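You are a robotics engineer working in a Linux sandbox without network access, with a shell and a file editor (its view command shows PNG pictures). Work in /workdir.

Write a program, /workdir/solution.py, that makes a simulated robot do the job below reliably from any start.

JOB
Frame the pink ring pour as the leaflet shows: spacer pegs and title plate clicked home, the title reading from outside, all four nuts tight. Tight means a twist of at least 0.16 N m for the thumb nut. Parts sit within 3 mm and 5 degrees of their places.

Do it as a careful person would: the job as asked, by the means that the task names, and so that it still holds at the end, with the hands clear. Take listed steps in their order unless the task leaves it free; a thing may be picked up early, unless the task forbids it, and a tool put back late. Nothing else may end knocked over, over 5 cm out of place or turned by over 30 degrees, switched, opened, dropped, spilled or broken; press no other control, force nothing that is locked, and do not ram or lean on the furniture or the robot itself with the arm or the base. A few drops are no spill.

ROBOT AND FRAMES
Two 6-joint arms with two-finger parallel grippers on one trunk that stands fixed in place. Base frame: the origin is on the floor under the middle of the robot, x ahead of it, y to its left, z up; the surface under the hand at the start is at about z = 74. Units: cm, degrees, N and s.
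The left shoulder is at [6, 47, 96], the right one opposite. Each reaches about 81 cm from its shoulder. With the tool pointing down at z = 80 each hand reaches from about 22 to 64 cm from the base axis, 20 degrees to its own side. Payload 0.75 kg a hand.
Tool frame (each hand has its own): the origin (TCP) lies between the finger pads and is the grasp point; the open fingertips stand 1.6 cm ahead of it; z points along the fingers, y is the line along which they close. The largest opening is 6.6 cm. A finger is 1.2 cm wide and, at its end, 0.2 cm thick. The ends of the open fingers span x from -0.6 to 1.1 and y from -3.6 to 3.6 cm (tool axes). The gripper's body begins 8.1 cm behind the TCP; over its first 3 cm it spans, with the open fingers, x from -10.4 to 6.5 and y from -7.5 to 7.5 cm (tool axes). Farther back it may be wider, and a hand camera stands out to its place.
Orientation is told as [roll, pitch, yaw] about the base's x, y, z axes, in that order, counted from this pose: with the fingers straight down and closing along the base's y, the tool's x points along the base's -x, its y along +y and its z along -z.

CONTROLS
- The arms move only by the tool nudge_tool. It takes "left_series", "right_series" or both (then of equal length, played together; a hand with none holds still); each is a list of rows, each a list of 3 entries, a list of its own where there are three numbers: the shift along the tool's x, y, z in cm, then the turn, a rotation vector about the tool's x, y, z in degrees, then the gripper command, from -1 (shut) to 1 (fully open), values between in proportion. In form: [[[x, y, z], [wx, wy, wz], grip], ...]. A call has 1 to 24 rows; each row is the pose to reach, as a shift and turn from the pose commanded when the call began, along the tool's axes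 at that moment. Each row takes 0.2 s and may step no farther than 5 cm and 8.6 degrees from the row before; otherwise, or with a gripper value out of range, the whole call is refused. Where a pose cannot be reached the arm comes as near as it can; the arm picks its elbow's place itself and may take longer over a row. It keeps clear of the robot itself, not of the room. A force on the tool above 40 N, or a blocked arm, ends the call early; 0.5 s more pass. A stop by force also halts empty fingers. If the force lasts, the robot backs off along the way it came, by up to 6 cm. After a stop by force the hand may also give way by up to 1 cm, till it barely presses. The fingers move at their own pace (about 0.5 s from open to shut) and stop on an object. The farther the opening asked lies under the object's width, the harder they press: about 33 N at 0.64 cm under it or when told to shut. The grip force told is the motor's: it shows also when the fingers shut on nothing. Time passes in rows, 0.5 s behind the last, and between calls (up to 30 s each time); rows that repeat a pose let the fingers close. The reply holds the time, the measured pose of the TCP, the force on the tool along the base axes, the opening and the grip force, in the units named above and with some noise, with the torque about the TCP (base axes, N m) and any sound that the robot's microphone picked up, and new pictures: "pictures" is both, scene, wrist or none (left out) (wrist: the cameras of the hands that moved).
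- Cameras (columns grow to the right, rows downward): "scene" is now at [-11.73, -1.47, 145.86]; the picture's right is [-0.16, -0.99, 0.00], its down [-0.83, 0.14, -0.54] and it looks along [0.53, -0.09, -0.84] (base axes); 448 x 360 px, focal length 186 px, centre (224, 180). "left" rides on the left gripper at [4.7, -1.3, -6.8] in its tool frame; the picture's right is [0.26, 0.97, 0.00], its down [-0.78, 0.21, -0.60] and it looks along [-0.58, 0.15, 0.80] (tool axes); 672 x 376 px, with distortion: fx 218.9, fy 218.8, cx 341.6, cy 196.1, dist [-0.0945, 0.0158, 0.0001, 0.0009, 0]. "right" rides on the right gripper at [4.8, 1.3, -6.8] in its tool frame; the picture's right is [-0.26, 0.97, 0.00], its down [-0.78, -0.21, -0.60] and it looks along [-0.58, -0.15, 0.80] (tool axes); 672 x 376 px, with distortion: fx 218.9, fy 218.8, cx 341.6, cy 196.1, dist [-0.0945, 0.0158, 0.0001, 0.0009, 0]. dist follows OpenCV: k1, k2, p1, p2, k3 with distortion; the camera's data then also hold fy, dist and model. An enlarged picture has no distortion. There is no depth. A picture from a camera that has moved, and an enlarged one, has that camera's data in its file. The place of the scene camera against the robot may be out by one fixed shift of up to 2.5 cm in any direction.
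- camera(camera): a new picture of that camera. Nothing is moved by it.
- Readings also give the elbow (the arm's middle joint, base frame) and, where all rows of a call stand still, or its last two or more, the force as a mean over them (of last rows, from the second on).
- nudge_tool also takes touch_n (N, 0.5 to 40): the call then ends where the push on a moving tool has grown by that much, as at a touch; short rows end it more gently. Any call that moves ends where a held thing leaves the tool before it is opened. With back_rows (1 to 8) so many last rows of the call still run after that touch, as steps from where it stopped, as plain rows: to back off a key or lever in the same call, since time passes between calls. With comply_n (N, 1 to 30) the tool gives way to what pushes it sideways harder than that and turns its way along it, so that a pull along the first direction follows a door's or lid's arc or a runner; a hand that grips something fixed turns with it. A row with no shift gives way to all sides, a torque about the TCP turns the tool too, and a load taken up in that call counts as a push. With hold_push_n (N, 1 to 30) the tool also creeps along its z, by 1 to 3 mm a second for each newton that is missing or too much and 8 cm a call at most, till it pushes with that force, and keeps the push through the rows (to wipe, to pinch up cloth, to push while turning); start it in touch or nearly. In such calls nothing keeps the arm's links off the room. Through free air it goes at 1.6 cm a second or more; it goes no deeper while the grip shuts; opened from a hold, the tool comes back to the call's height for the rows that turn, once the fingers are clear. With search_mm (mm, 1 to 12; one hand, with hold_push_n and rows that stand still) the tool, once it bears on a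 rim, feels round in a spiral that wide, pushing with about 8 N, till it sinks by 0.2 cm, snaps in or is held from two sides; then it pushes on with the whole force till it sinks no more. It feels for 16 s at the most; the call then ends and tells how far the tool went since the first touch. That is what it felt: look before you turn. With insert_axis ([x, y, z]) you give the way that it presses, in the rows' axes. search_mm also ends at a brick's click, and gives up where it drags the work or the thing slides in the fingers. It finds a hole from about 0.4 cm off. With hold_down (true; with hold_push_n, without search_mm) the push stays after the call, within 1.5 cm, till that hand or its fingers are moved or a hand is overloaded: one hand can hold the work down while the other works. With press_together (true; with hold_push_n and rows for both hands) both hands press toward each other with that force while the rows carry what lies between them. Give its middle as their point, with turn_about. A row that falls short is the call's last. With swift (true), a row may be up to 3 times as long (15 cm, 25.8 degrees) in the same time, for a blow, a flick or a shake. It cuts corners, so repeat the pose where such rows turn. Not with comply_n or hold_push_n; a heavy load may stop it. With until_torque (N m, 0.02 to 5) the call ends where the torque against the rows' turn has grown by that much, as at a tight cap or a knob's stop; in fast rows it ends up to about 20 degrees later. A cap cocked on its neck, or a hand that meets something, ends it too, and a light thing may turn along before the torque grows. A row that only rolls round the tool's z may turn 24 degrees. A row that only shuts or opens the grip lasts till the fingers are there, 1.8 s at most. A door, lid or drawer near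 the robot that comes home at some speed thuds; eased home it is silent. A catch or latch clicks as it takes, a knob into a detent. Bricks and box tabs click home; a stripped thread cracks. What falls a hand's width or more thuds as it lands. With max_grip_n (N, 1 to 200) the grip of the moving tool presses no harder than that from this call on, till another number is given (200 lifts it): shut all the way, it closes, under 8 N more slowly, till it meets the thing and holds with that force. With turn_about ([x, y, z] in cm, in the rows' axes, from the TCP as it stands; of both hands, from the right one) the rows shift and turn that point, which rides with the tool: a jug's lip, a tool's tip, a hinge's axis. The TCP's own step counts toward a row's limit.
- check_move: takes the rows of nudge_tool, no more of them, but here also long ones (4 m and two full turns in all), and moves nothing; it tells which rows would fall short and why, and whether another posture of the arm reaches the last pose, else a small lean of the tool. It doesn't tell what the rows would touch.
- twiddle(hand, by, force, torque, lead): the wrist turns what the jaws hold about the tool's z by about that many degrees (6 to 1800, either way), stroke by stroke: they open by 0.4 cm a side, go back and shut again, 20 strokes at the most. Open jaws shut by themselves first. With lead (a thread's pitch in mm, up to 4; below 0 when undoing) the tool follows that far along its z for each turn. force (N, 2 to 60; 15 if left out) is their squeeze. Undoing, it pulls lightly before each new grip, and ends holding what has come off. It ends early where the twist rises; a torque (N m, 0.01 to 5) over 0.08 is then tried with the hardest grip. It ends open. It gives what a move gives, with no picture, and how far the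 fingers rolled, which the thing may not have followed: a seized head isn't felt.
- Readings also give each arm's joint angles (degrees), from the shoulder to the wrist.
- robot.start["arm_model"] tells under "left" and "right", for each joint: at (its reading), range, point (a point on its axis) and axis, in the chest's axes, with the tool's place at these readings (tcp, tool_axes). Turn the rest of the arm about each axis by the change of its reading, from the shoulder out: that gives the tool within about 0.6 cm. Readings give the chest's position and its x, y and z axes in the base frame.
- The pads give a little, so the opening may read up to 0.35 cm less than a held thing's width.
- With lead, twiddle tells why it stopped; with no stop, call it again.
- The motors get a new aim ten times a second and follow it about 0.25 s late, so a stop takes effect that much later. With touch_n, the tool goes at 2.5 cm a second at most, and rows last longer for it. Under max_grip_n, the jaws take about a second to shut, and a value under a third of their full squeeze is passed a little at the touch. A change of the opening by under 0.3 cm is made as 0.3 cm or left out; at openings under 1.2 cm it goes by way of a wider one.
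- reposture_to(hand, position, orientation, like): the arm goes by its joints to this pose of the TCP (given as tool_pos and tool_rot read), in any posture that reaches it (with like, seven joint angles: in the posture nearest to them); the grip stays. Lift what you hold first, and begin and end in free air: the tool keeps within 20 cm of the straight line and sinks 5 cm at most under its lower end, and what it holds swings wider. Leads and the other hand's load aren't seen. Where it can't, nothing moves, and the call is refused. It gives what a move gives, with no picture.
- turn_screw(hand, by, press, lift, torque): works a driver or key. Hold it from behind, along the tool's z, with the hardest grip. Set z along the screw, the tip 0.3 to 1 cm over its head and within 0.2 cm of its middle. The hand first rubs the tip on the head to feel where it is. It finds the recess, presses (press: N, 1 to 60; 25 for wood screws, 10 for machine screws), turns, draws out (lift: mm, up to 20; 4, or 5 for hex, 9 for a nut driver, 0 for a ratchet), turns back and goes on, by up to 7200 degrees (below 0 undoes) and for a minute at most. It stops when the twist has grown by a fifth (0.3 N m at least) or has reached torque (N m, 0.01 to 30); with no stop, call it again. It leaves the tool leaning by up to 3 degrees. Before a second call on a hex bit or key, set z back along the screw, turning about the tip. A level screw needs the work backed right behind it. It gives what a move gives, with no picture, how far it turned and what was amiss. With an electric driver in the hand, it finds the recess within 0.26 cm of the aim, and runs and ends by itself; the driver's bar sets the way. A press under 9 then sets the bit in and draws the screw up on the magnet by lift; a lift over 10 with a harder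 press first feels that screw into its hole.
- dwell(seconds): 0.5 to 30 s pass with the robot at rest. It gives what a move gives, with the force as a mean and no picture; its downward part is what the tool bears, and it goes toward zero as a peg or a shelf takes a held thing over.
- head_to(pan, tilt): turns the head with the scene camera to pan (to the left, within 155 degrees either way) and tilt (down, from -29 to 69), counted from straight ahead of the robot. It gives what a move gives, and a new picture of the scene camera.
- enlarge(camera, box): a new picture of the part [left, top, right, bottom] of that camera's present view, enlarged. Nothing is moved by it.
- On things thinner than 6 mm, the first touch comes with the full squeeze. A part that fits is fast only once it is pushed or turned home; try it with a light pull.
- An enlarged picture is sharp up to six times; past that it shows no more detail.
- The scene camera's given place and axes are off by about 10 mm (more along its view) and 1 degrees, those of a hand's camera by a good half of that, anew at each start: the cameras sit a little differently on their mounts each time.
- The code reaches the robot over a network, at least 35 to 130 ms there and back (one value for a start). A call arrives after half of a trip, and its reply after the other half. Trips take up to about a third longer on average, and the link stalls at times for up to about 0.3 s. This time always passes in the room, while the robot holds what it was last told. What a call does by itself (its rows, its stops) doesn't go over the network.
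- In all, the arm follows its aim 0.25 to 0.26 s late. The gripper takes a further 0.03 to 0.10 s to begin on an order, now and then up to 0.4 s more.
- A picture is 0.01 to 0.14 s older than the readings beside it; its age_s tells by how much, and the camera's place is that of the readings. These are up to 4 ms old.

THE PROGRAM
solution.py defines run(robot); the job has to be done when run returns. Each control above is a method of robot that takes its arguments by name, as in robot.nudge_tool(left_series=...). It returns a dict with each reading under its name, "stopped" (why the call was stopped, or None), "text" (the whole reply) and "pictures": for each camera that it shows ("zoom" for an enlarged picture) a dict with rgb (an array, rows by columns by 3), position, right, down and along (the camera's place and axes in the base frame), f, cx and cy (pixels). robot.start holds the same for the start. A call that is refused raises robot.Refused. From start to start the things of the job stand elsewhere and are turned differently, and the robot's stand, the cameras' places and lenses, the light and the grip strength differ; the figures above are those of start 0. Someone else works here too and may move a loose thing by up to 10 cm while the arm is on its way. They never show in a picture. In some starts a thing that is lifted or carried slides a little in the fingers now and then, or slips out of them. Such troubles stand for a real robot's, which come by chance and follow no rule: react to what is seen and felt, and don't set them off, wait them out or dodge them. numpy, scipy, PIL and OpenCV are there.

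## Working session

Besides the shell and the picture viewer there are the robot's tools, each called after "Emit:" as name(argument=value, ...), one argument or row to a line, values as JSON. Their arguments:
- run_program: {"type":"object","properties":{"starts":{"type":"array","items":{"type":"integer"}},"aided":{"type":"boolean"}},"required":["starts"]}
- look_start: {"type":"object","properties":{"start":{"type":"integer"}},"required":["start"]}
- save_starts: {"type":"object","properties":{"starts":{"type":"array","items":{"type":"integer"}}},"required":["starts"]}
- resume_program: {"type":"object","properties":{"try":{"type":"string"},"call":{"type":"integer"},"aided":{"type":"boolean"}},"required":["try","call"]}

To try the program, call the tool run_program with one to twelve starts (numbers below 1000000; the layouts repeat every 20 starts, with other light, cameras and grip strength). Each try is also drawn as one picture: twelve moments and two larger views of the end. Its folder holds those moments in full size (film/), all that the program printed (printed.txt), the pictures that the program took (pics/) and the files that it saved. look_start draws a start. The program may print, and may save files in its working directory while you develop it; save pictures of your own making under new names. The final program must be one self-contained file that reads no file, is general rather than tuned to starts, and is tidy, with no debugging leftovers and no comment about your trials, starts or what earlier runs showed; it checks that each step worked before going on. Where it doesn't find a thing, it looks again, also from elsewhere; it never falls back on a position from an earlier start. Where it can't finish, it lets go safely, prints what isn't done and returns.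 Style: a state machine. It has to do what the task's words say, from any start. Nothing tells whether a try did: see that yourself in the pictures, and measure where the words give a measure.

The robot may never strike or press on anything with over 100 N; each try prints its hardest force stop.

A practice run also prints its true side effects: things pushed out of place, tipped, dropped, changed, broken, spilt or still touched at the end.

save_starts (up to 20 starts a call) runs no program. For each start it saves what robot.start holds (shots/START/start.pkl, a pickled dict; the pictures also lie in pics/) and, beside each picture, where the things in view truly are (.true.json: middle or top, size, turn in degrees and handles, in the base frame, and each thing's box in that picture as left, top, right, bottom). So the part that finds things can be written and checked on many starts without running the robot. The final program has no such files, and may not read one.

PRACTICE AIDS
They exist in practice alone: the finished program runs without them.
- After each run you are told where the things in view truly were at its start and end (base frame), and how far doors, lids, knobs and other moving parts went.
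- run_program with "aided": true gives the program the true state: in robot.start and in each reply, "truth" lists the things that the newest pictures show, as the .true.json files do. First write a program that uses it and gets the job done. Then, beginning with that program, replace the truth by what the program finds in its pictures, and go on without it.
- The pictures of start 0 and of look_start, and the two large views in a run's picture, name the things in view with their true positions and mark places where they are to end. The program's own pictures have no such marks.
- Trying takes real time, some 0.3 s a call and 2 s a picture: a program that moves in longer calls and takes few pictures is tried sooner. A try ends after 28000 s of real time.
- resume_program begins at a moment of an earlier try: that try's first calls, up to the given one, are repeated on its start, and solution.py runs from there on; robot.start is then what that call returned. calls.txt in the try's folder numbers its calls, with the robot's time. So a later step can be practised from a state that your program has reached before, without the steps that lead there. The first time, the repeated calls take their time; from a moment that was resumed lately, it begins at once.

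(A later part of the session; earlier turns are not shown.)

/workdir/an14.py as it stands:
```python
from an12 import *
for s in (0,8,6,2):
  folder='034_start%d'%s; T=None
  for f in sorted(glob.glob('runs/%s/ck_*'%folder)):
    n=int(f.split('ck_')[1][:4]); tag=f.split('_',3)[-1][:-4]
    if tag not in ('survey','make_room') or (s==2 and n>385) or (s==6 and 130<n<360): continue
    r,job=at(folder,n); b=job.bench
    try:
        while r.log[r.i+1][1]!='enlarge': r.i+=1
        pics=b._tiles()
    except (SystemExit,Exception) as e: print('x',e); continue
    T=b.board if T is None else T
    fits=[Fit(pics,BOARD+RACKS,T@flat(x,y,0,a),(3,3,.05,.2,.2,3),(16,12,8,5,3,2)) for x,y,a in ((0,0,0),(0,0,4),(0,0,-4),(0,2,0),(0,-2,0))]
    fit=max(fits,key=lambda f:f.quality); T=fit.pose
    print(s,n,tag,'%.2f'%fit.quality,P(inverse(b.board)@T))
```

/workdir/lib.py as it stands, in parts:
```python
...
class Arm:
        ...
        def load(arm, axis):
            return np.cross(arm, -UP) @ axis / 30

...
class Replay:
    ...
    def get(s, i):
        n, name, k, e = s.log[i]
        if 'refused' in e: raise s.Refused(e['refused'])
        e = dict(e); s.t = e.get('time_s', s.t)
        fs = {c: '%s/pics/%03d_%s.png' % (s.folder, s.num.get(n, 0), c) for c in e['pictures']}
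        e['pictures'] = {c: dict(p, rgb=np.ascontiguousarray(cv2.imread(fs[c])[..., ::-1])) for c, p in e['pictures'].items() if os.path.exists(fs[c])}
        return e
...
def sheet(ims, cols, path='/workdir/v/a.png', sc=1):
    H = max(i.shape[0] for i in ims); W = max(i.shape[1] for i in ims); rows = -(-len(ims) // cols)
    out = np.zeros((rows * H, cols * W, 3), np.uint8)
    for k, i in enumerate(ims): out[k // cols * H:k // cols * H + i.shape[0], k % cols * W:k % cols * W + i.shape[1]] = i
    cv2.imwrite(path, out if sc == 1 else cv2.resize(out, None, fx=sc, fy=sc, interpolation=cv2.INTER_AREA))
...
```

View /workdir/start0/pics/000_scene.png

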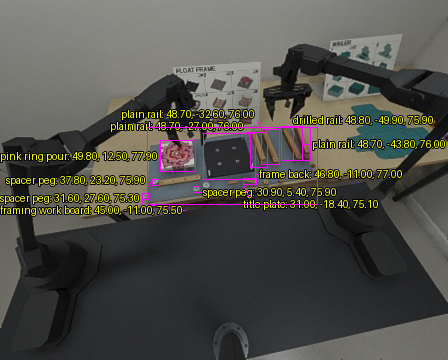

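```bash
cd /workdir && grep -E "^==|grip |plan |frame #|: " runs/034_start0/out.txt | awk 'NR>250' | grep -v "nudge_tool: heard" | cut -c1-170 | head -120; timeout 500 python3 an14.py 2>&1 | grep -v "^  "
```

```text
fasten: the rows must be a list of 1 to 24 entries
== #996 1547s recover
== #999 1551s verify
  frame #1002 q 0.82 [  47.02  -11.04   75.67 -176.09    0.25] 0.1s
== #1003 1558s fasten
    #1010 1570s nudge_tool: stopped in row 8 (right hand): the torque grew by the amount asked; the commanded pose is now the measured one
    roll #1010 152 j6 60 z 80.53 w 1.75 stopped in row 8 (right hand): the torque grew by the amount asked; the commanded pose is now the measured one
    #1014 1576s nudge_tool: stopped in row 6 (right hand): the torque grew by the amount asked; the commanded pose is now the measured one
    roll #1014 70 j6 71 z 80.50 w 1.75 stopped in row 6 (right hand): the torque grew by the amount asked; the commanded pose is now the measured one
== #1018 1581s verify
  frame #1020 q 0.83 [  47.05  -11.01   75.66 -176.13    0.26] 0.1s
== #1021 1585s choose
  plan 0.6s back [ 48.27 -10.13  75.61  59.46   0.  ] seat 10 stay False
== #1021 1585s make_room
  frame #1025 q 0.86 [  46.94  -10.97   75.88 -176.09    0.82] 0.1s
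== #1025 1590s turn_frame
  grip 0.3s right [-2.5   9.8   1.75] n 36/36
  frame #1028 q 0.84 [  47.11  -11.02   75.67 -175.93    0.27] 0.1s
turn_frame: the frame is not to be seen
== #1037 1618s recover
== #1040 1631s survey
  frame #1044 q 0.90 [47.95 -6.92 75.89 77.99  0.68] 21.4s
== #1044 1636s choose
  plan 0.6s back [47.95 -6.92 75.61 77.99  0.  ] seat 10 stay True
== #1044 1636s take
== #1058 1675s insert
  frame #1061 q 0.86 [48.04 -6.94 75.61 77.97  0.3 ] 0.1s
== #1072 1698s verify
  frame #1073 q 0.80 [48.01 -6.89 75.6  77.98  0.1 ] 0.1s
== #1074 1698s fasten
fasten: the rows must be a list of 1 to 24 entries
== #1096 1745s recover
== #1099 1749s verify
  frame #1102 q 0.83 [47.85 -7.19 75.71 78.21  0.11] 0.2s
== #1103 1756s fasten
fasten: the rows must be a list of 1 to 24 entries
== #1115 1778s recover
== #1118 1782s verify
  frame #1121 q 0.81 [47.86 -7.22 75.67 78.64  0.21] 0.1s
== #1122 1789s fasten
fasten: the rows must be a list of 1 to 24 entries
== #1133 1810s recover
== #1136 1814s verify
  frame #1139 q 0.82 [47.89 -7.34 75.66 79.1   0.2 ] 0.1s
== #1140 1821s fasten
fasten: the rows must be a list of 1 to 24 entries
== #1152 1844s recover
== #1155 1848s verify
  frame #1158 q 0.82 [47.87 -7.46 75.7  79.6   0.14] 0.1s
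== #1159 1855s fasten
fasten: the rows must be a list of 1 to 24 entries
== #1171 1878s recover
== #1174 1882s verify
  frame #1177 q 0.84 [47.86 -7.56 75.68 79.9   0.14] 0.1s
== #1178 1889s fasten
fasten: the rows must be a list of 1 to 24 entries
== #1190 1913s recover
== #1193 1917s verify
  frame #1196 q 0.85 [47.86 -7.55 75.65 80.01  0.19] 0.1s
== #1197 1923s fasten
fasten: the rows must be a list of 1 to 24 entries
== #1209 1947s recover
== #1212 1952s verify
  frame #1215 q 0.84 [47.84 -7.61 75.65 80.29  0.16] 0.1s
== #1216 1958s take
== #1225 1969s insert
  frame #1228 q 0.69 [47.85 -7.68 75.71 80.87  0.07] 0.4s
== #1239 1991s verify
  frame #1240 q 0.66 [47.85 -7.64 75.59 80.38  0.19] 0.5s
== #1241 1991s fasten
fasten: the rows must be a list of 1 to 24 entries
== #1254 2020s recover
== #1257 2024s verify
  frame #1260 q 0.86 [47.84 -7.66 75.68 80.46  0.16] 0.1s
== #1261 2030s fasten
    #1269 2044s nudge_tool: stopped in row 9 (right hand): the torque grew by the amount asked; the commanded pose is now the measured one
    roll #1269 152 j6 61 z 80.42 w 1.88 stopped in row 9 (right hand): the torque grew by the amount asked; the commanded pose is now the measured one
    #1273 2055s nudge_tool: stopped in row 21 (right hand): the held thing left the tool; the commanded pose is now the measured one
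fasten: the right arm was stopped: stopped in row 21 (right hand): the held thing left the tool; the commanded pose is now the measured one
== #1273 2055s recover
== #1277 2060s verify
  frame #1279 q 0.64 [47.81 -7.94 75.62 81.59  0.26] 0.5s
== #1280 2065s take
== #1291 2079s insert
  frame #1294 q 0.64 [47.62 -8.27 75.72 82.69  0.31] 0.5s
    #1299 2092s nudge_tool: stopped in row 12 (right hand): the held thing left the tool; the commanded pose is now the measured one
insert: the right arm was stopped: stopped in row 12 (right hand): the held thing left the tool; the commanded pose is now the measured one
== #1299 2092s recover
== #1303 2097s verify
  frame #1305 q 0.77 [47.7  -8.33 75.6  83.19  0.34] 0.1s
== #1306 2101s fasten
    #1313 2111s nudge_tool: stopped in row 3 (right hand): the torque grew by the amount asked; the commanded pose is now the measured one
    roll #1313 152 j6 6 z 80.48 w 1.75 stopped in row 3 (right hand): the torque grew by the amount asked; the commanded pose is now the measured one
    #1317 2115s nudge_tool: stopped in row 3 (right hand): the torque grew by the amount asked; the commanded pose is now the measured one
    roll #1317 70 j6 9 z 80.48 w 1.77 stopped in row 3 (right hand): the torque grew by the amount asked; the commanded pose is now the measured one
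== #1321 2120s verify
  frame #1323 q 0.83 [47.64 -8.37 75.68 83.38  0.17] 0.1s
== #1324 2122s choose
  plan 0.3s back [47.64 -8.37 75.61 83.38  0.  ] seat 9 stay True
== #1324 2122s take
== #1327 2127s choose
  plan 0.3s back [47.64 -8.37 75.61 83.38  0.  ] seat 9 stay True
== #1327 2127s take
== #1327 2127s relay
== #1349 2161s take
== #1352 2163s choose
  plan 0.3s back [47.64 -8.37 75.61 83.38  0.  ] seat 9 stay True
== #1352 2163s take
== #1352 2163s relay
== #1376 2196s take
== #1379 2199s choose
  plan 0.3s back [47.64 -8.37 75.61 83.38  0.  ] seat 9 stay True
== #1379 2199s take
== #1379 2199s relay
== #1398 2227s take
== #1408 2240s insert
  frame #1411 q 0.85 [47.65 -8.46 75.61 83.4   0.3 ] 0.1s
== #1422 2266s verify
  frame #1423 q 0.89 [47.7  -8.39 75.57 83.46  0.21] 0.1s
== #1424 2266s fasten
0 53 survey 0.70 [ 0.   -0.   -0.    0.    0.01]
0 303 make_room 0.72 [-0.01 -0.01  0.02 -0.03  0.07]
0 371 survey 0.71 [-0.02 -0.01  0.03 -0.04  0.09]
0 419 survey 0.73 [-0.02 -0.01  0.05 -0.04  0.1 ]
0 471 survey 0.74 [-0.02 -0.01  0.05 -0.03  0.1 ]
0 542 make_room 0.74 [-0.02 -0.02  0.06 -0.03  0.09]
0 562 survey 0.73 [-0.02 -0.01  0.06 -0.04  0.1 ]
0 1021 make_room 0.74 [-0.02 -0.01  0.06 -0.03  0.09]
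0 1040 survey 0.71 [-1.31  2.93  0.06 -3.56  0.1 ]
8 51 survey 0.72 [ 0.04  0.02 -0.01 -0.13  0.15]
8 254 make_room 0.77 [ 0.02  0.03 -0.02 -0.05  0.08]
8 317 survey 0.78 [ 0.02  0.02 -0.02 -0.06  0.08]
8 465 make_room 0.78 [ 0.04 -0.02 -0.02 -0.    0.06]
8 783 make_room 0.77 [ 0.05 -0.02 -0.02  0.02  0.05]
8 816 survey 0.76 [ 0.05 -0.05 -0.01  0.03  0.03]
8 1056 survey 0.75 [ 0.07 -0.02 -0.02  0.04  0.02]
6 50 survey 0.75 [-0.   -0.01 -0.01  0.04  0.03]
6 130 survey 0.70 [ 0.08 -0.   -0.02 -0.19  0.19]
6 497 make_room 0.69 [-0.06  0.04 -0.01  0.14  0.12]
6 523 make_room 0.77 [ 0.01 -0.   -0.02  0.    0.  ]
6 566 survey 0.74 [ 0.   -0.01 -0.01  0.    0.02]
6 612 survey 0.75 [ 0.01  0.01 -0.01  0.    0.  ]
6 675 make_room 0.76 [ 0.02  0.02 -0.01  0.    0.02]
6 1180 make_room 0.79 [ 0.03  0.   -0.01 -0.    0.01]
6 1198 survey 0.70 [ 0.12  3.   -0.04 -2.37  0.61]
2 52 survey 0.72 [ 0.07 -0.01 -0.    0.29  0.23]
2 294 survey 0.75 [ 0.05 -0.03 -0.02  0.45  0.2 ]
2 333 make_room 0.73 [ 0.08 -0.01 -0.02  0.3   0.24]
2 375 survey 0.71 [ 0.09 -0.01 -0.03  0.3   0.26]
2 380 survey 0.71 [ 0.08 -0.01 -0.02  0.3   0.26]
2 384 survey 0.70 [ 0.08 -0.01 -0.02  0.3   0.26]
```

```bash
cd /workdir && for s in 8 6; do echo "--- $s"; grep -E -A9 "turn_frame$" runs/034_start$s/out.txt | grep -v "heard" | cut -c1-150; grep -E "plan " runs/034_start$s/out.txt | awk '{print $(NF-2)}' | tr '\n' ' '; done | head -150
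```

```text
--- 8
== #258 388s turn_frame
  grip 0.1s left [-9.8   2.5   1.75] n 34/34
  frame #260 q 0.93 [46.7   3.96 75.57  0.28  0.43] 0.0s
  grasp left #266 tip [36.94  6.48 77.36] miss [0.06 0.05 0.15] rot [0.12 0.02 0.  ] F [ 0.1 -1.4  5.5] w 2.37
  frame #269 q 0.74 [ 46.82   2.48  75.63 -86.74   0.2 ] 0.2s
  frame #271 q 0.79 [ 45.11   1.1   75.68 -89.69   0.35] 0.1s
  frame #275 q 0.90 [ 45.06   1.07  75.63 -88.96   0.38] 0.0s
== #275 416s choose
  plan 0.8s back [ 45.06   1.07  75.6  -88.96   0.  ] seat 6 stay True
== #275 416s take
--
== #469 725s turn_frame
  grip 0.2s left [ 2.5  -9.8   1.75] n 44/44
  frame #471 q 0.82 [ 44.93   1.1   75.44 -89.36   0.66] 0.0s
  grasp left #483 tip [35.12 -1.6  77.06] miss [-0.02 -0.1  -0.1 ] rot [-0.34 -0.36 -0.59] F [-6.4  5.4  6.6] w 2.32
  frame #486 q 0.76 [  49.82   -1.48   75.65 -176.33    0.17] 0.0s
  frame #488 q 0.80 [  46.88   -4.1    75.6  -179.09    0.22] 0.0s
  frame #492 q 0.72 [  46.88   -4.24   75.54 -178.89    0.59] 0.3s
== #492 764s choose
  plan 0.8s back [  46.88   -4.24   75.6  -178.89    0.  ] seat 8 stay True
== #492 764s take
--
== #787 1224s turn_frame
  grip 0.2s left [ 9.8  -4.5   1.75] n 40/56
  frame #789 q 0.81 [  46.73   -5.22   75.69 -175.07    0.22] 0.1s
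  grasp left #794 tip [36.6  -1.55 77.55] miss [ 0.02  0.02 -0.17] rot [-0.39  0.35  0.29] F [-0.7  0.   4.6] w 2.32
  frame #797 q 0.64 [48.74  4.73 75.57 94.3   0.29] 0.5s
  frame #801 q 0.83 [49.17  4.97 75.7  95.02  0.1 ] 0.2s
== #801 1250s turn_frame
  grip 0.2s left [2.5  9.8  1.75] n 20/20
  frame #803 q 0.75 [49.15  4.96 75.64 94.96  0.46] 0.5s
  grasp left #809 tip [39.18  6.66 77.3 ] miss [ 0.01  0.04 -0.12] rot [-0.11 -0.01  0.26] F [-3.9  3.6  3.5] w 2.32
  frame #811 q 0.70 [49.48  1.61 75.62 65.19  0.36] 0.5s
turn_frame: the frame is not to be seen
== #813 1271s recover
== #816 1283s survey
  frame #821 q 0.94 [47.12 -0.4  75.63 62.57  0.53] 0.5s
  survey 0.9s thumb nut [31.4 -6.8 -0.2]; thumb nut [ 30.1 -34.6  -0.2]; thumb nut [ 29.3 -26.8  -0.2]; title plate [ 31.   11.  177.6]
2 1 3 0 5 6 6 7 7 8 8 11 10 10 9 --- 6
== #527 901s turn_frame
  grip 0.1s right [-9.8  -6.    1.75] n 21/35
  frame #529 q 0.93 [51.22 -7.99 75.87 -0.07  0.2 ] 0.0s
  grasp right #535 tip [ 41.53 -13.96  77.67] miss [ 0.11 -0.    0.09] rot [ 0.08  0.01 -0.12] F [-0.5 -2.4  2.8] w 2.35
  frame #537 q 0.76 [ 52.76  -5.56  75.82 -65.26   0.22] 0.2s
  frame #541 q 0.89 [ 52.75  -5.54  75.81 -65.32   0.07] 0.0s
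== #541 924s turn_frame
  grip 0.0s right [-9.8  -6.    1.75] n 6/17
  frame #543 q 0.86 [ 52.73  -5.56  75.8  -65.34   0.26] 0.0s
  grasp right #550 tip [43.24  0.86 77.56] miss [ 0.02 -0.    0.15] rot [-0.29 -0.11  0.19] F [-6.3 -7.5  3. ] w 2.34
  frame #552 q 0.76 [ 52.9   -6.07  75.75 -77.91   0.39] 0.0s
  frame #556 q 0.80 [ 52.91  -5.92  75.81 -77.16   0.36] 0.0s
== #556 941s turn_frame
  grip 0.0s left [-9.8  -4.5   1.75] n 14/14
  frame #559 q 0.76 [ 52.8   -5.89  75.91 -77.01   0.21] 0.0s
turn_frame: the fingers do not get down round the rail
== #562 956s recover
== #566 962s survey
  frame #570 q 0.91 [ 52.75  -5.89  75.99 -77.1    0.07] 0.0s
  survey 1.3s upper rail [ 53.3 -40.9  -0.1]; upper rail [ 53.3 -29.7   0. ]; lower rail [ 48.4 -24.   -3.6]; thumb nut [ 49.4 -48.6  -0.1]; thumb nut
== #570 967s choose
  plan 0.8s back [ 52.75  -5.89  75.84 -77.1    0.  ] seat 6 stay True
--
== #680 1136s turn_frame
  grip 0.2s right [9.8  2.5  1.75] n 37/37
  frame #682 q 0.89 [ 53.22  -5.82  75.9  -75.95   0.14] 0.0s
  grasp right #689 tip [ 58.06 -14.74  77.57] miss [ 0.02 -0.02  0.02] rot [-0.42  0.15 -0.01] F [-5.9 -3.   0.6] w 2.32
  frame #692 q 0.80 [  48.5   -10.45   75.87 -175.67    0.14] 0.2s
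  frame #694 q 0.76 [  48.33  -10.83   75.89 -177.87    0.2 ] 0.2s
  frame #696 q 0.71 [  48.34  -10.9    75.84 -177.94    0.07] 0.3s
  frame #700 q 0.73 [  48.29  -10.5    75.85 -177.01    0.63] 0.3s
== #700 1168s choose
  plan 0.9s back [  48.29  -10.5    75.84 -177.01    0.  ] seat 8 stay True
--
== #1184 1967s turn_frame
  grip 0.3s right [0.   9.8  1.75] n 40/47
  frame #1186 q 0.83 [  48.5   -12.12   75.81 -175.65    0.14] 0.1s
  grasp right #1192 tip [ 49.2  -21.92  77.58] miss [-0.04 -0.03  0.17] rot [-0.12  0.09 -0.29] F [0.7 0.5 4. ] w 2.32
turn_frame: the frame is not to be seen
== #1195 1990s recover
== #1198 1998s survey
  frame #1203 q 0.96 [52.67 -3.75 76.01 88.7   0.28] 19.4s
  survey 19.7s thumb nut [ 33.6 -18.2  -0.1]; thumb nut [ 34.8 -15.2  -0.1]; title plate [33.9  3.6 -0.1]
== #1203 2004s choose
2 3 0 0 0 1 1 1 1 1 1 1 1 1 1 1 1 1 1 1 5 6 6 6 7 8 8 11 12 10 10 
```

```bash
cd /workdir && cat > an15.py <<'E'
from lib import *
def tr(folder,n0,n1):
    log=pickle.load(open('runs/%s/log.pkl'%folder,'rb'))
    for n,name,k,e in log:
        if n0<=n<=n1 and 'time_s' in e and name not in('camera','enlarge'):
            a='left' if 'left_series' in k else 'right'
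            print(n,name[:5],a,len(k.get(a+'_series',[])),'%.1f'%e['time_s'],'p',np.array(e[a+'_tool_pos']),'r',np.array(e[a+'_tool_rot']),'F',np.array(e[a+'_contact_force']),'T',np.array(e[a+'_torque']),'w',e[a+'_width'],e[a+'_gripper_force'])
if __name__=='__main__': tr(sys.argv[1],int(sys.argv[2]),int(sys.argv[3]))
E
python3 an15.py 034_start0 308 325; echo; python3 an15.py 034_start0 547 559; echo; python3 an15.py 034_start0 1026 1040; echo;  python3 an15.py 034_start6 1185 1198
```

```text
308 nudge right 18 479.1 p [ 37.19 -17.47  83.09] r [ -1.4 -13.2  91.8] F [1.5 0.8 2.8] T [-0.1   0.06 -0.02] w 3.25 0.0
310 nudge right 4 480.6 p [ 37.15 -17.02  80.8 ] r [ -1.3 -13.1  91.8] F [ 0.1 -0.3  2.1] T [-0.04  0.04 -0.03] w 3.25 0.1
311 nudge right 3 481.7 p [ 36.99 -16.81  80.06] r [ -1.2 -13.   91.8] F [-1.  -0.5  2.8] T [-0.07  0.07  0.01] w 3.25 0.1
312 nudge right 3 482.9 p [ 36.95 -16.72  79.57] r [ -1.1 -13.   91.9] F [-1.  -1.3  1.3] T [-0.06  0.03 -0.01] w 3.25 0.1
313 nudge right 3 484.1 p [ 36.94 -16.72  79.28] r [ -1.  -13.   91.8] F [-2.7 -3.2  1.9] T [-0.04  0.09 -0.03] w 3.25 0.1
314 nudge right 2 485.3 p [ 36.98 -16.7   79.28] r [ -1.2 -13.   92. ] F [-0.7 -1.8  1.7] T [-0.12  0.08 -0.07] w 2.35 33.1
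315 nudge right 24 490.7 p [40.14 -0.35 79.3 ] r [  0.1 -12.   12.1] F [-4.2 -6.8  1.5] T [0.03 0.09 0.64] w 2.35 33.2
316 nudge right 6 492.5 p [41.32  0.79 79.28] r [  0.2 -11.8   4.4] F [-6.8 -8.5  0.1] T [ 0.06 -0.04  0.5 ] w 2.35 33.4
318 nudge right 5 494.4 p [41.65  0.92 79.27] r [  0.5 -12.1   1. ] F [-7.3 -8.1  0.6] T [ 0.11 -0.01  0.62] w 2.38 33.1
320 nudge right 5 496.4 p [41.92  0.75 79.31] r [  0.8 -11.9  -1.2] F [-3.9 -2.2  0.9] T [0.06 0.03 0.52] w 2.4 32.7
322 nudge right 3 497.9 p [41.87  0.7  79.26] r [  0.7 -12.1   2.2] F [ 7.3 10.5 -2.8] T [-0.05  0.   -0.24] w 2.35 32.6
323 nudge right 2 498.9 p [41.66  0.83 79.26] r [  0.7 -11.8   3.1] F [ 1.9  4.6 -1.7] T [ 0.05 -0.03 -0.07] w 3.25 0.0
324 nudge right 7 500.9 p [40.78  0.82 83.05] r [  0.8 -11.8   3.4] F [ 6.2  9.5 -1.6] T [ 0.01 -0.07  0.03] w 3.25 0.1

547 nudge right 18 803.4 p [ 42.39 -18.74  83.3 ] r [ 1.1 -0.9  2.6] F [0.7 1.1 2.8] T [0.   0.06 0.01] w 3.2 0.0
549 nudge right 4 805.2 p [ 42.39 -18.75  81.08] r [ 1.2 -0.9  2.6] F [1.7 0.2 1.7] T [-0.01  0.07  0.04] w 3.2 0.2
550 nudge right 3 806.4 p [ 42.37 -18.85  79.92] r [ 0.9 -0.9  2.4] F [0.  0.4 2. ] T [-0.02  0.06  0.04] w 3.2 0.0
551 nudge right 3 807.6 p [ 42.41 -18.83  79.52] r [ 0.9 -0.9  2.3] F [1.5 0.6 0.8] T [0.03 0.07 0.05] w 3.2 0.1
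552 nudge right 3 808.8 p [ 42.39 -18.86  79.28] r [ 0.9 -0.9  2.3] F [ 1.1 -0.2  2.4] T [-0.03  0.08  0.01] w 3.2 0.0
553 nudge right 3 809.9 p [ 42.4  -18.86  79.24] r [ 0.9 -0.9  2.3] F [ 0.1 -0.2  5.2] T [0.01 0.12 0.08] w 3.2 0.2
554 nudge right 2 811.1 p [ 42.42 -18.86  79.18] r [ 0.9 -1.   2.3] F [0.2 0.6 8.4] T [0.   0.17 0.03] w 2.3 32.2
555 nudge right 24 816.5 p [38.09 -3.7  79.25] r [  0.6   0.3 -86. ] F [-5.6 -9.7  2.9] T [0.1  0.04 0.74] w 2.35 33.4
556 nudge right 4 817.9 p [38.1  -3.69 79.25] r [  0.6   0.3 -86. ] F [-5.6 -9.5  2.6] T [0.06 0.04 0.77] w 2.35 33.2
558 nudge right 4 819.6 p [38.25 -3.37 79.24] r [  0.5   0.4 -90.3] F [-5.1 -8.1  1.5] T [ 0.02 -0.02  0.76] w 2.4 32.9

1026 nudge right 24 1596.7 p [ 43.11 -34.71  96.13] r [ -6.5   3.5 111.9] F [-5.3 -2.2 -0.6] T [-0.03 -0.02 -0.03] w 3.05 0.0
1027 nudge right 22 1601.7 p [ 48.88 -19.94  83.12] r [  -0.5   12.5 -173.4] F [ 0.7 -0.6  1.3] T [-0.04  0.12  0.  ] w 3.05 0.1
1029 nudge right 4 1603.2 p [ 49.43 -19.98  80.8 ] r [  -0.7   12.6 -173.5] F [-5.8 -2.6  1.3] T [-0.03  0.08 -0.08] w 3.05 0.1
1030 nudge right 3 1604.3 p [ 49.52 -19.97  80.  ] r [  -0.8   12.6 -173.5] F [-5.7 -2.8  2.1] T [ 0.01  0.05 -0.1 ] w 3.05 0.1
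1031 nudge right 3 1605.5 p [ 49.8  -19.89  79.62] r [  -0.6   12.8 -173.1] F [-4.8 -2.5  1.6] T [-0.03  0.08 -0.13] w 3.05 0.1
1032 nudge right 3 1606.7 p [ 50.01 -19.73  79.51] r [  -1.    13.4 -173.1] F [-3.  -1.4  1.8] T [-0.1   0.01 -0.05] w 3.05 0.0
1033 nudge right 3 1607.9 p [ 49.85 -19.92  79.07] r [  -0.4   12.7 -173. ] F [-5.1 -3.   0.1] T [ 0.02  0.04 -0.04] w 3.05 0.1
1034 nudge right 2 1609.1 p [ 49.87 -19.89  79.07] r [  -0.6   12.7 -172.9] F [-1.5 -0.6  2.8] T [-0.37  0.09 -0.08] w 2.3 32.9
1035 nudge right 24 1614.5 p [ 38.52 -12.94  79.01] r [  0.   11.3 108. ] F [-4.7 -5.6  2.8] T [ 0.12 -0.48  0.86] w 2.75 33.0
1036 nudge right 15 1618.0 p [37.98 -5.74 79.04] r [ 1.1 11.4 65.5] F [-6.4 -7.7  0.9] T [ 0.06 -0.28  0.9 ] w 2.77 32.9
1038 nudge right 2 1628.3 p [37.88 -5.5  78.97] r [ 1.3 11.1 63.8] F [1.1 5.2 3.3] T [-0.13 -0.03  0.08] w 3.55 0.2
1039 nudge right 8 1630.5 p [38.79 -5.08 83.93] r [ 1.3 11.4 63.1] F [ 1.4  1.7 -2.5] T [ 0.04  0.01 -0.07] w 3.58 0.1
1040 repos right 0 1631.3 p [38.82 -5.04 83.94] r [ 1.3 11.3 63.1] F [ 0.2 -0.8 -2.5] T [ 0.04 -0.06  0.04] w 3.58 0.0

1185 nudge right 17 1972.3 p [ 49.34 -21.98  83.1 ] r [-2.1 -0.9  8.7] F [-0.4  0.   1.7] T [-0.07  0.04  0.04] w 3.1 0.1
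1187 nudge right 4 1973.8 p [ 49.54 -21.85  80.78] r [-2.  -0.9  8.6] F [1.1 0.5 2. ] T [-0.05  0.03  0.07] w 3.1 0.0
1188 nudge right 3 1975.0 p [ 49.57 -21.83  79.76] r [-2.  -0.9  8.5] F [0.8 0.2 2.7] T [-0.04  0.08  0.05] w 3.1 0.1
1189 nudge right 3 1976.2 p [ 49.57 -21.81  79.38] r [-2.  -0.9  8.5] F [0.7 0.  1.4] T [-0.02  0.05  0.06] w 3.1 0.1
1190 nudge right 3 1977.4 p [ 49.51 -21.94  79.12] r [-2.2 -0.9  7.9] F [0.7 0.8 1. ] T [ 0.01  0.03 -0.03] w 3.1 0.0
1191 nudge right 3 1978.6 p [ 49.43 -21.96  78.93] r [-2.3 -0.7  8. ] F [-0.3 -0.5  2.8] T [-0.03  0.11  0.  ] w 3.1 0.1
1192 nudge right 2 1979.8 p [ 49.43 -21.92  78.92] r [-2.2 -0.7  8. ] F [0.7 0.5 4. ] T [-0.02  0.1  -0.05] w 2.32 32.1
1193 nudge right 24 1985.2 p [ 47.18 -15.92  78.89] r [ -1.6  -4.  -41.9] F [ 6.9 -4.9 -2.1] T [-0.16  0.17  1.29] w 3.39 32.5
1194 nudge right 19 1989.6 p [42.9  -3.25 78.8 ] r [   2.    -1.8 -105.8] F [-6.4 -8.2  1.4] T [-0.13  0.11  0.91] w 2.77 31.5
1196 nudge right 2 1994.9 p [42.76 -3.02 78.79] r [   1.9   -1.5 -107.3] F [-3.8 -2.9  2.7] T [-0.07  0.01  0.03] w 3.55 0.1
1197 nudge right 8 1997.1 p [42.99 -3.27 84.01] r [   2.    -1.9 -107.9] F [ 0.   1.1 -2.6] T [ 0.04 -0.06  0.02] w 3.57 0.0
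1198 repos right 0 1997.9 p [43.05 -3.29 84.1 ] r [   2.2   -1.9 -107.9] F [ 0.  -1.2 -3.1] T [ 0.05 -0.01  0.07] w 3.57 0.1
```

```bash
cd /workdir && python3 - <<'E'
import json,numpy as np
for s in range(0,20,3):
    t=json.load(open('shots/%d/pics/000_scene.true.json'%s))['things']
    fb=[x for x in t if x['name']=='frame back'][0]
    print(s,{k:v for k,v in fb.items() if k!='box'})
    for x in t:
        if x['name'] not in('frame back','spacer peg','plain rail','thumb nut','drilled rail','pink ring pour','title plate'): print('    ',{k:v for k,v in x.items() if k!='box'})
E
ls runs/034_start8/film runs/034_start8 | head -30; grep -n "take_painting" runs/034_start8/out.txt
```

```text
0 {'name': 'frame back', 'centre': [46.8, -11.0, 77.0], 'size': [22.0, 22.0, 4.9], 'yaw': -90.0, 'tilt': 0, 'foot_top_z': [74.6, 79.5]}
     {'name': 'framing work board', 'centre': [45.0, -11.0, 75.5], 'size': [76.0, 33.5, 3.0], 'yaw': -90.0, 'tilt': 0, 'foot_top_z': [74.0, 77.0]}
3 {'name': 'frame back', 'centre': [46.8, -6.0, 77.0], 'size': [22.0, 22.0, 4.9], 'yaw': -90.0, 'tilt': 0, 'foot_top_z': [74.6, 79.5]}
     {'name': 'framing work board', 'centre': [45.0, -6.0, 75.5], 'size': [76.0, 33.5, 3.0], 'yaw': -90.0, 'tilt': 0, 'foot_top_z': [74.0, 77.0]}
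6 {'name': 'frame back', 'centre': [51.3, -8.1, 77.0], 'size': [22.0, 22.0, 4.9], 'yaw': -90.0, 'tilt': 0, 'foot_top_z': [74.6, 79.5]}
     {'name': 'framing work board', 'centre': [49.5, -8.1, 75.5], 'size': [76.0, 33.5, 3.0], 'yaw': -90.0, 'tilt': 0, 'foot_top_z': [74.0, 77.0]}
9 {'name': 'frame back', 'centre': [46.8, -6.0, 77.0], 'size': [22.0, 22.0, 4.9], 'yaw': -90.0, 'tilt': 0, 'foot_top_z': [74.6, 79.5]}
     {'name': 'framing work board', 'centre': [45.0, -6.0, 75.5], 'size': [76.0, 33.5, 3.0], 'yaw': -90.0, 'tilt': 0, 'foot_top_z': [74.0, 77.0]}
     {'name': 'leaflet', 'centre': [73.6, -14.1, 87.3], 'size': [42.0, 19.3, 26.5], 'yaw': -89.0, 'tilt': 0, 'foot_top_z': [74.0, 100.5]}
12 {'name': 'frame back', 'centre': [46.0, 3.0, 77.0], 'size': [22.0, 22.0, 4.9], 'yaw': -91.0, 'tilt': 0, 'foot_top_z': [74.6, 79.5]}
     {'name': 'framing work board', 'centre': [44.2, 3.0, 75.5], 'size': [76.0, 33.5, 3.0], 'yaw': -91.0, 'tilt': 0, 'foot_top_z': [74.0, 77.0]}
15 {'name': 'frame back', 'centre': [51.8, 4.0, 77.0], 'size': [22.0, 22.0, 4.9], 'yaw': -90.0, 'tilt': 0, 'foot_top_z': [74.6, 79.5]}
     {'name': 'framing work board', 'centre': [50.0, 4.0, 75.5], 'size': [76.0, 33.5, 3.0], 'yaw': -90.0, 'tilt': 0, 'foot_top_z': [74.0, 77.0]}
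18 {'name': 'frame back', 'centre': [51.8, 9.0, 77.0], 'size': [22.0, 22.0, 4.9], 'yaw': -90.0, 'tilt': 0, 'foot_top_z': [74.6, 79.5]}
     {'name': 'framing work board', 'centre': [50.0, 9.0, 75.5], 'size': [76.0, 33.5, 3.0], 'yaw': -90.0, 'tilt': 0, 'foot_top_z': [74.0, 77.0]}
runs/034_start8:
calls.txt
ck_0000_prepare.pkl
ck_0051_survey.pkl
ck_0054_choose.pkl
ck_0054_take.pkl
ck_0064_insert.pkl
ck_0086_verify.pkl
ck_0088_choose.pkl
ck_0088_take.pkl
ck_0098_insert.pkl
ck_0114_verify.pkl
ck_0116_choose.pkl
ck_0116_take.pkl
ck_0127_insert.pkl
ck_0142_verify.pkl
ck_0144_choose.pkl
ck_0144_take.pkl
ck_0153_insert.pkl
ck_0173_verify.pkl
ck_0175_choose.pkl
ck_0175_take_painting.pkl
ck_0190_insert.pkl
ck_0215_verify.pkl
ck_0219_choose.pkl
ck_0219_take.pkl
ck_0228_insert.pkl
ck_0252_verify.pkl
ck_0254_choose.pkl
ck_0254_make_room.pkl
72:== #175 258s take_painting
```

```bash
cd /workdir && cat > an16.py <<'E'
from lib import *
r=Replay('runs/034_start8')
out=[]
for i,(n,name,k,e) in enumerate(r.log):
    if e.get('pictures') and (176<=n<=200 or 783<=n<=812): out.append((n,name,list(e['pictures']),r.num.get(n)))
print(out)
E
python3 an16.py
```

```text
[(177, 'camera', ['left'], 205), (192, 'camera', ['left'], 222), (193, 'enlarge', ['zoom'], 223), (783, 'enlarge', ['zoom'], 832), (785, 'enlarge', ['zoom'], 834), (786, 'enlarge', ['zoom'], 835), (787, 'enlarge', ['zoom'], 836), (789, 'camera', ['left'], 838), (797, 'camera', ['left'], 846), (801, 'camera', ['left'], 850), (803, 'camera', ['left'], 852), (811, 'camera', ['left'], 860)]
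```

```bash
cd /workdir && python3 - <<'E'
from lib import *
ims=[cv2.imread('runs/034_start8/pics/%03d_left.png'%n) for n in (222,838,846,860)]
ims=[cv2.resize(im,None,fx=1.4,fy=1.4,interpolation=cv2.INTER_CUBIC) for im in ims]
sheet(ims,2)
E
```

```text
(no output)
```

View /workdir/v/a.png

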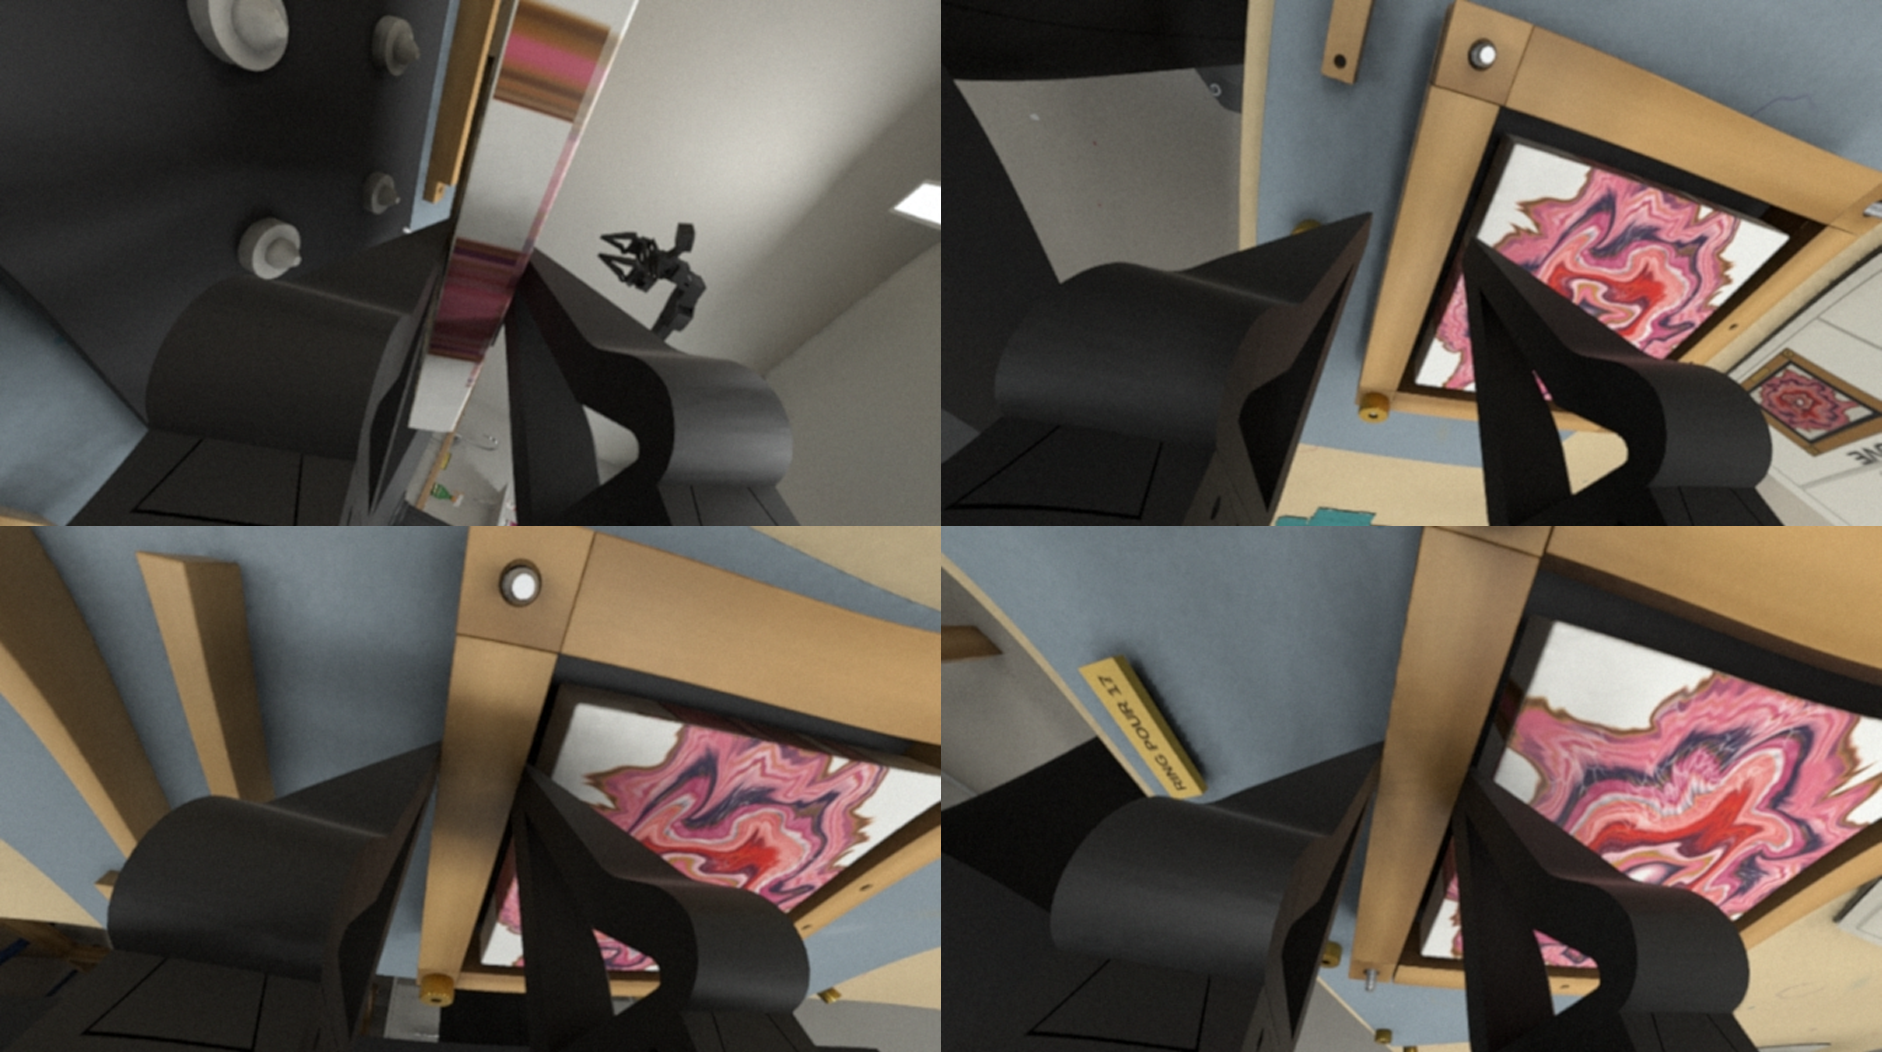

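```bash
cd /workdir && python3 an12.py 2>&1 | cut -c1-170; sed -n '/== #334/,/== #360/p' runs/034_start0/out.txt | cut -c1-160; sed -n '/== #484/,/== #513/p' runs/034_start0/out.txt | cut -c1-160
```

```text
  frame #336 q 0.93 [ 48.29  -9.95  75.56 -90.09   0.2 ] 0.0s
  held #337 [  0.29   0.02   3.3   -0.49 179.73   0.24] w 2.33
rail rel [-0.23  0.04  5.08 -0.48  0.2  -0.28]
wrist slab+studs 0.74 27 [ 0.02  0.03 -0.    0.   -0.    0.32] [0.27 0.2  0.02 0.1  0.1  1.32]
wrist painting 0.95 77 [ 0.    0.   -0.    0.01 -0.02 -0.05] [0.01 0.04 0.02 0.1  0.09 0.18]
wrist all 0.93 172 [ 0.    0.   -0.    0.02 -0.01  0.02] [0.01 0.04 0.02 0.09 0.08 0.13]
wrist rail 0.98 136 [ 0.01 -0.   -0.01 -0.07 -0.12 -0.03] [0.12 0.01 0.03 0.24 0.33 0.06]
head slab+studs 0.89 233 [ 0.04  0.01  0.    0.15 -0.01 -0.47] [0.02 0.02 0.02 0.08 0.09 0.08]
head painting 0.86 240 [ 0.01 -0.01  0.    0.04 -0.05  0.03] [0.01 0.02 0.02 0.1  0.09 0.09]
head all 0.92 694 [-0.    0.03  0.02  0.29  0.06 -0.01] [0.01 0.02 0.02 0.06 0.07 0.04]
head rail 0.89 178 [ 0.25 -0.06 -0.2   0.34 -0.68  0.24] [0.18 0.06 0.22 0.37 0.73 0.25]
  frame #385 q 0.85 [ 48.26  -9.94  75.57 -90.26   0.16] 0.0s
  held #386 [ -2.22   0.03   3.48   0.34 179.37  -1.23] w 2.33
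rail rel [-0.14  0.12  5.03 -0.19 -0.32  0.39]
Traceback (most recent call last):
  File "/workdir/an12.py", line 15, in <module>
    print(name,tag,'%.2f'%f.quality,f.count,twist_of(inverse(b.seen_back)@f.pose),np.sqrt(np.diag(f.spread)))
                                                                                                  ^^^^^^^^
AttributeError: 'Fit' object has no attribute 'spread'
== #334 514s insert
  frame #336 q 0.93 [ 48.29  -9.95  75.56 -90.09   0.2 ] 0.0s
  held #337 [  0.29   0.02   3.3   -0.49 179.73   0.24] w 2.33
    bring #338 h 4.71 -> 4.52 F [-3.5 -1.7  0.3]
  lineup 3.92 #343 tip [ 48.27 -19.78  81.2 ] miss [-0.04 -0.   -0.12] rot [-0.57  0.16 -0.03] F [-1.8 -0.1  0.4] w 2.33
    bring #344 h 3.10 -> 3.79 F [-3.9 -2.  10.4]
== #344 527s insert
  frame #346 q 0.91 [ 48.27  -9.97  75.58 -90.08   0.19] 0.0s
  held #347 [   0.3     0.01    3.31    0.43 -179.93   -0.51] w 2.30
    bring #348 h 4.53 -> 4.51 F [ 2.1  0.8 -0.5]
  lineup 3.80 #351 tip [ 48.27 -19.81  81.11] miss [-0.03 -0.03 -0.23] rot [-0.51  0.1   0.11] F [-0.7 -0.1  1.8] w 2.30
    bring #352 h 3.10 -> 3.72 F [-3.9 -1.6 12.3]
== #352 536s insert
  frame #354 q 0.90 [ 48.28  -9.96  75.58 -90.01   0.21] 0.0s
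  held #355 [   0.29   -0.01    3.32    0.31 -179.48   -0.88] w 2.30
    bring #356 h 4.48 -> 4.41 F [ 4.6  3.  -2. ]
  lineup 3.86 #359 tip [ 48.27 -19.77  81.18] miss [-0.03 -0.01 -0.32] rot [-0.11  0.3  -0.17] F [-0.2  0.3  1.5] w 2.30
    bring #360 h 3.10 -> 3.74 F [-2.3 -0.6 13.4]
insert: the lower rail does not go in
== #360 545s recover
== #484 708s insert
  frame #486 q 0.95 [ 48.25 -10.    75.63 -90.45   0.12] 0.0s
  held #487 [ -5.79   0.01   3.22   0.03 179.29  -0.21] w 2.33
    bring #488 h 4.45 -> 4.32 F [-1.5  0.   1.5]
  lineup 3.84 #495 tip [ 42.17 -19.77  81.18] miss [ 0.01 -0.02 -0.34] rot [-0.12 -0.23 -0.15] F [-0.2 -0.7  0.1] w 2.33
    bring #496 h 3.10 -> 3.58 F [-4.9 -3.  10. ]
== #496 723s insert
  frame #498 q 0.91 [ 48.24 -10.06  75.66 -90.47   0.15] 0.0s
  held #499 [ -5.79   0.     3.21  -0.02 179.23   0.26] w 2.30
    bring #500 h 4.73 -> 5.03 F [3.9 2.6 0. ]
  lineup 4.04 #502 tip [ 42.15 -19.81  81.39] miss [ 0.01  0.01 -0.18] rot [-0.26  0.19  0.13] F [1.6 2.  0.8] w 2.30
    bring #503 h 3.10 -> 3.18 F [1.  2.  1.9]
    bring #504 h 2.58 -> 2.67 F [0.7 2.8 1.1]
    bring #505 h 2.07 -> 2.14 F [1.  1.5 2.3]
    bring #506 h 1.54 -> 1.63 F [0.1 1.3 2.1]
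    bring #507 h 1.03 -> 1.12 F [1.3 1.6 2. ]
    bring #508 h 0.52 -> 0.54 F [0.7 1.8 1. ]
    bring #509 h -0.06 -> 0.09 F [-0.1  0.9  2.8]
== #511 744s verify
  frame #512 q 0.87 [ 48.24  -9.98  75.61 -90.54   0.06] 0.0s
  measured #513 lower rail [-0.   -0.02  0.02  0.05  0.57] fast False
== #513 744s choose
```

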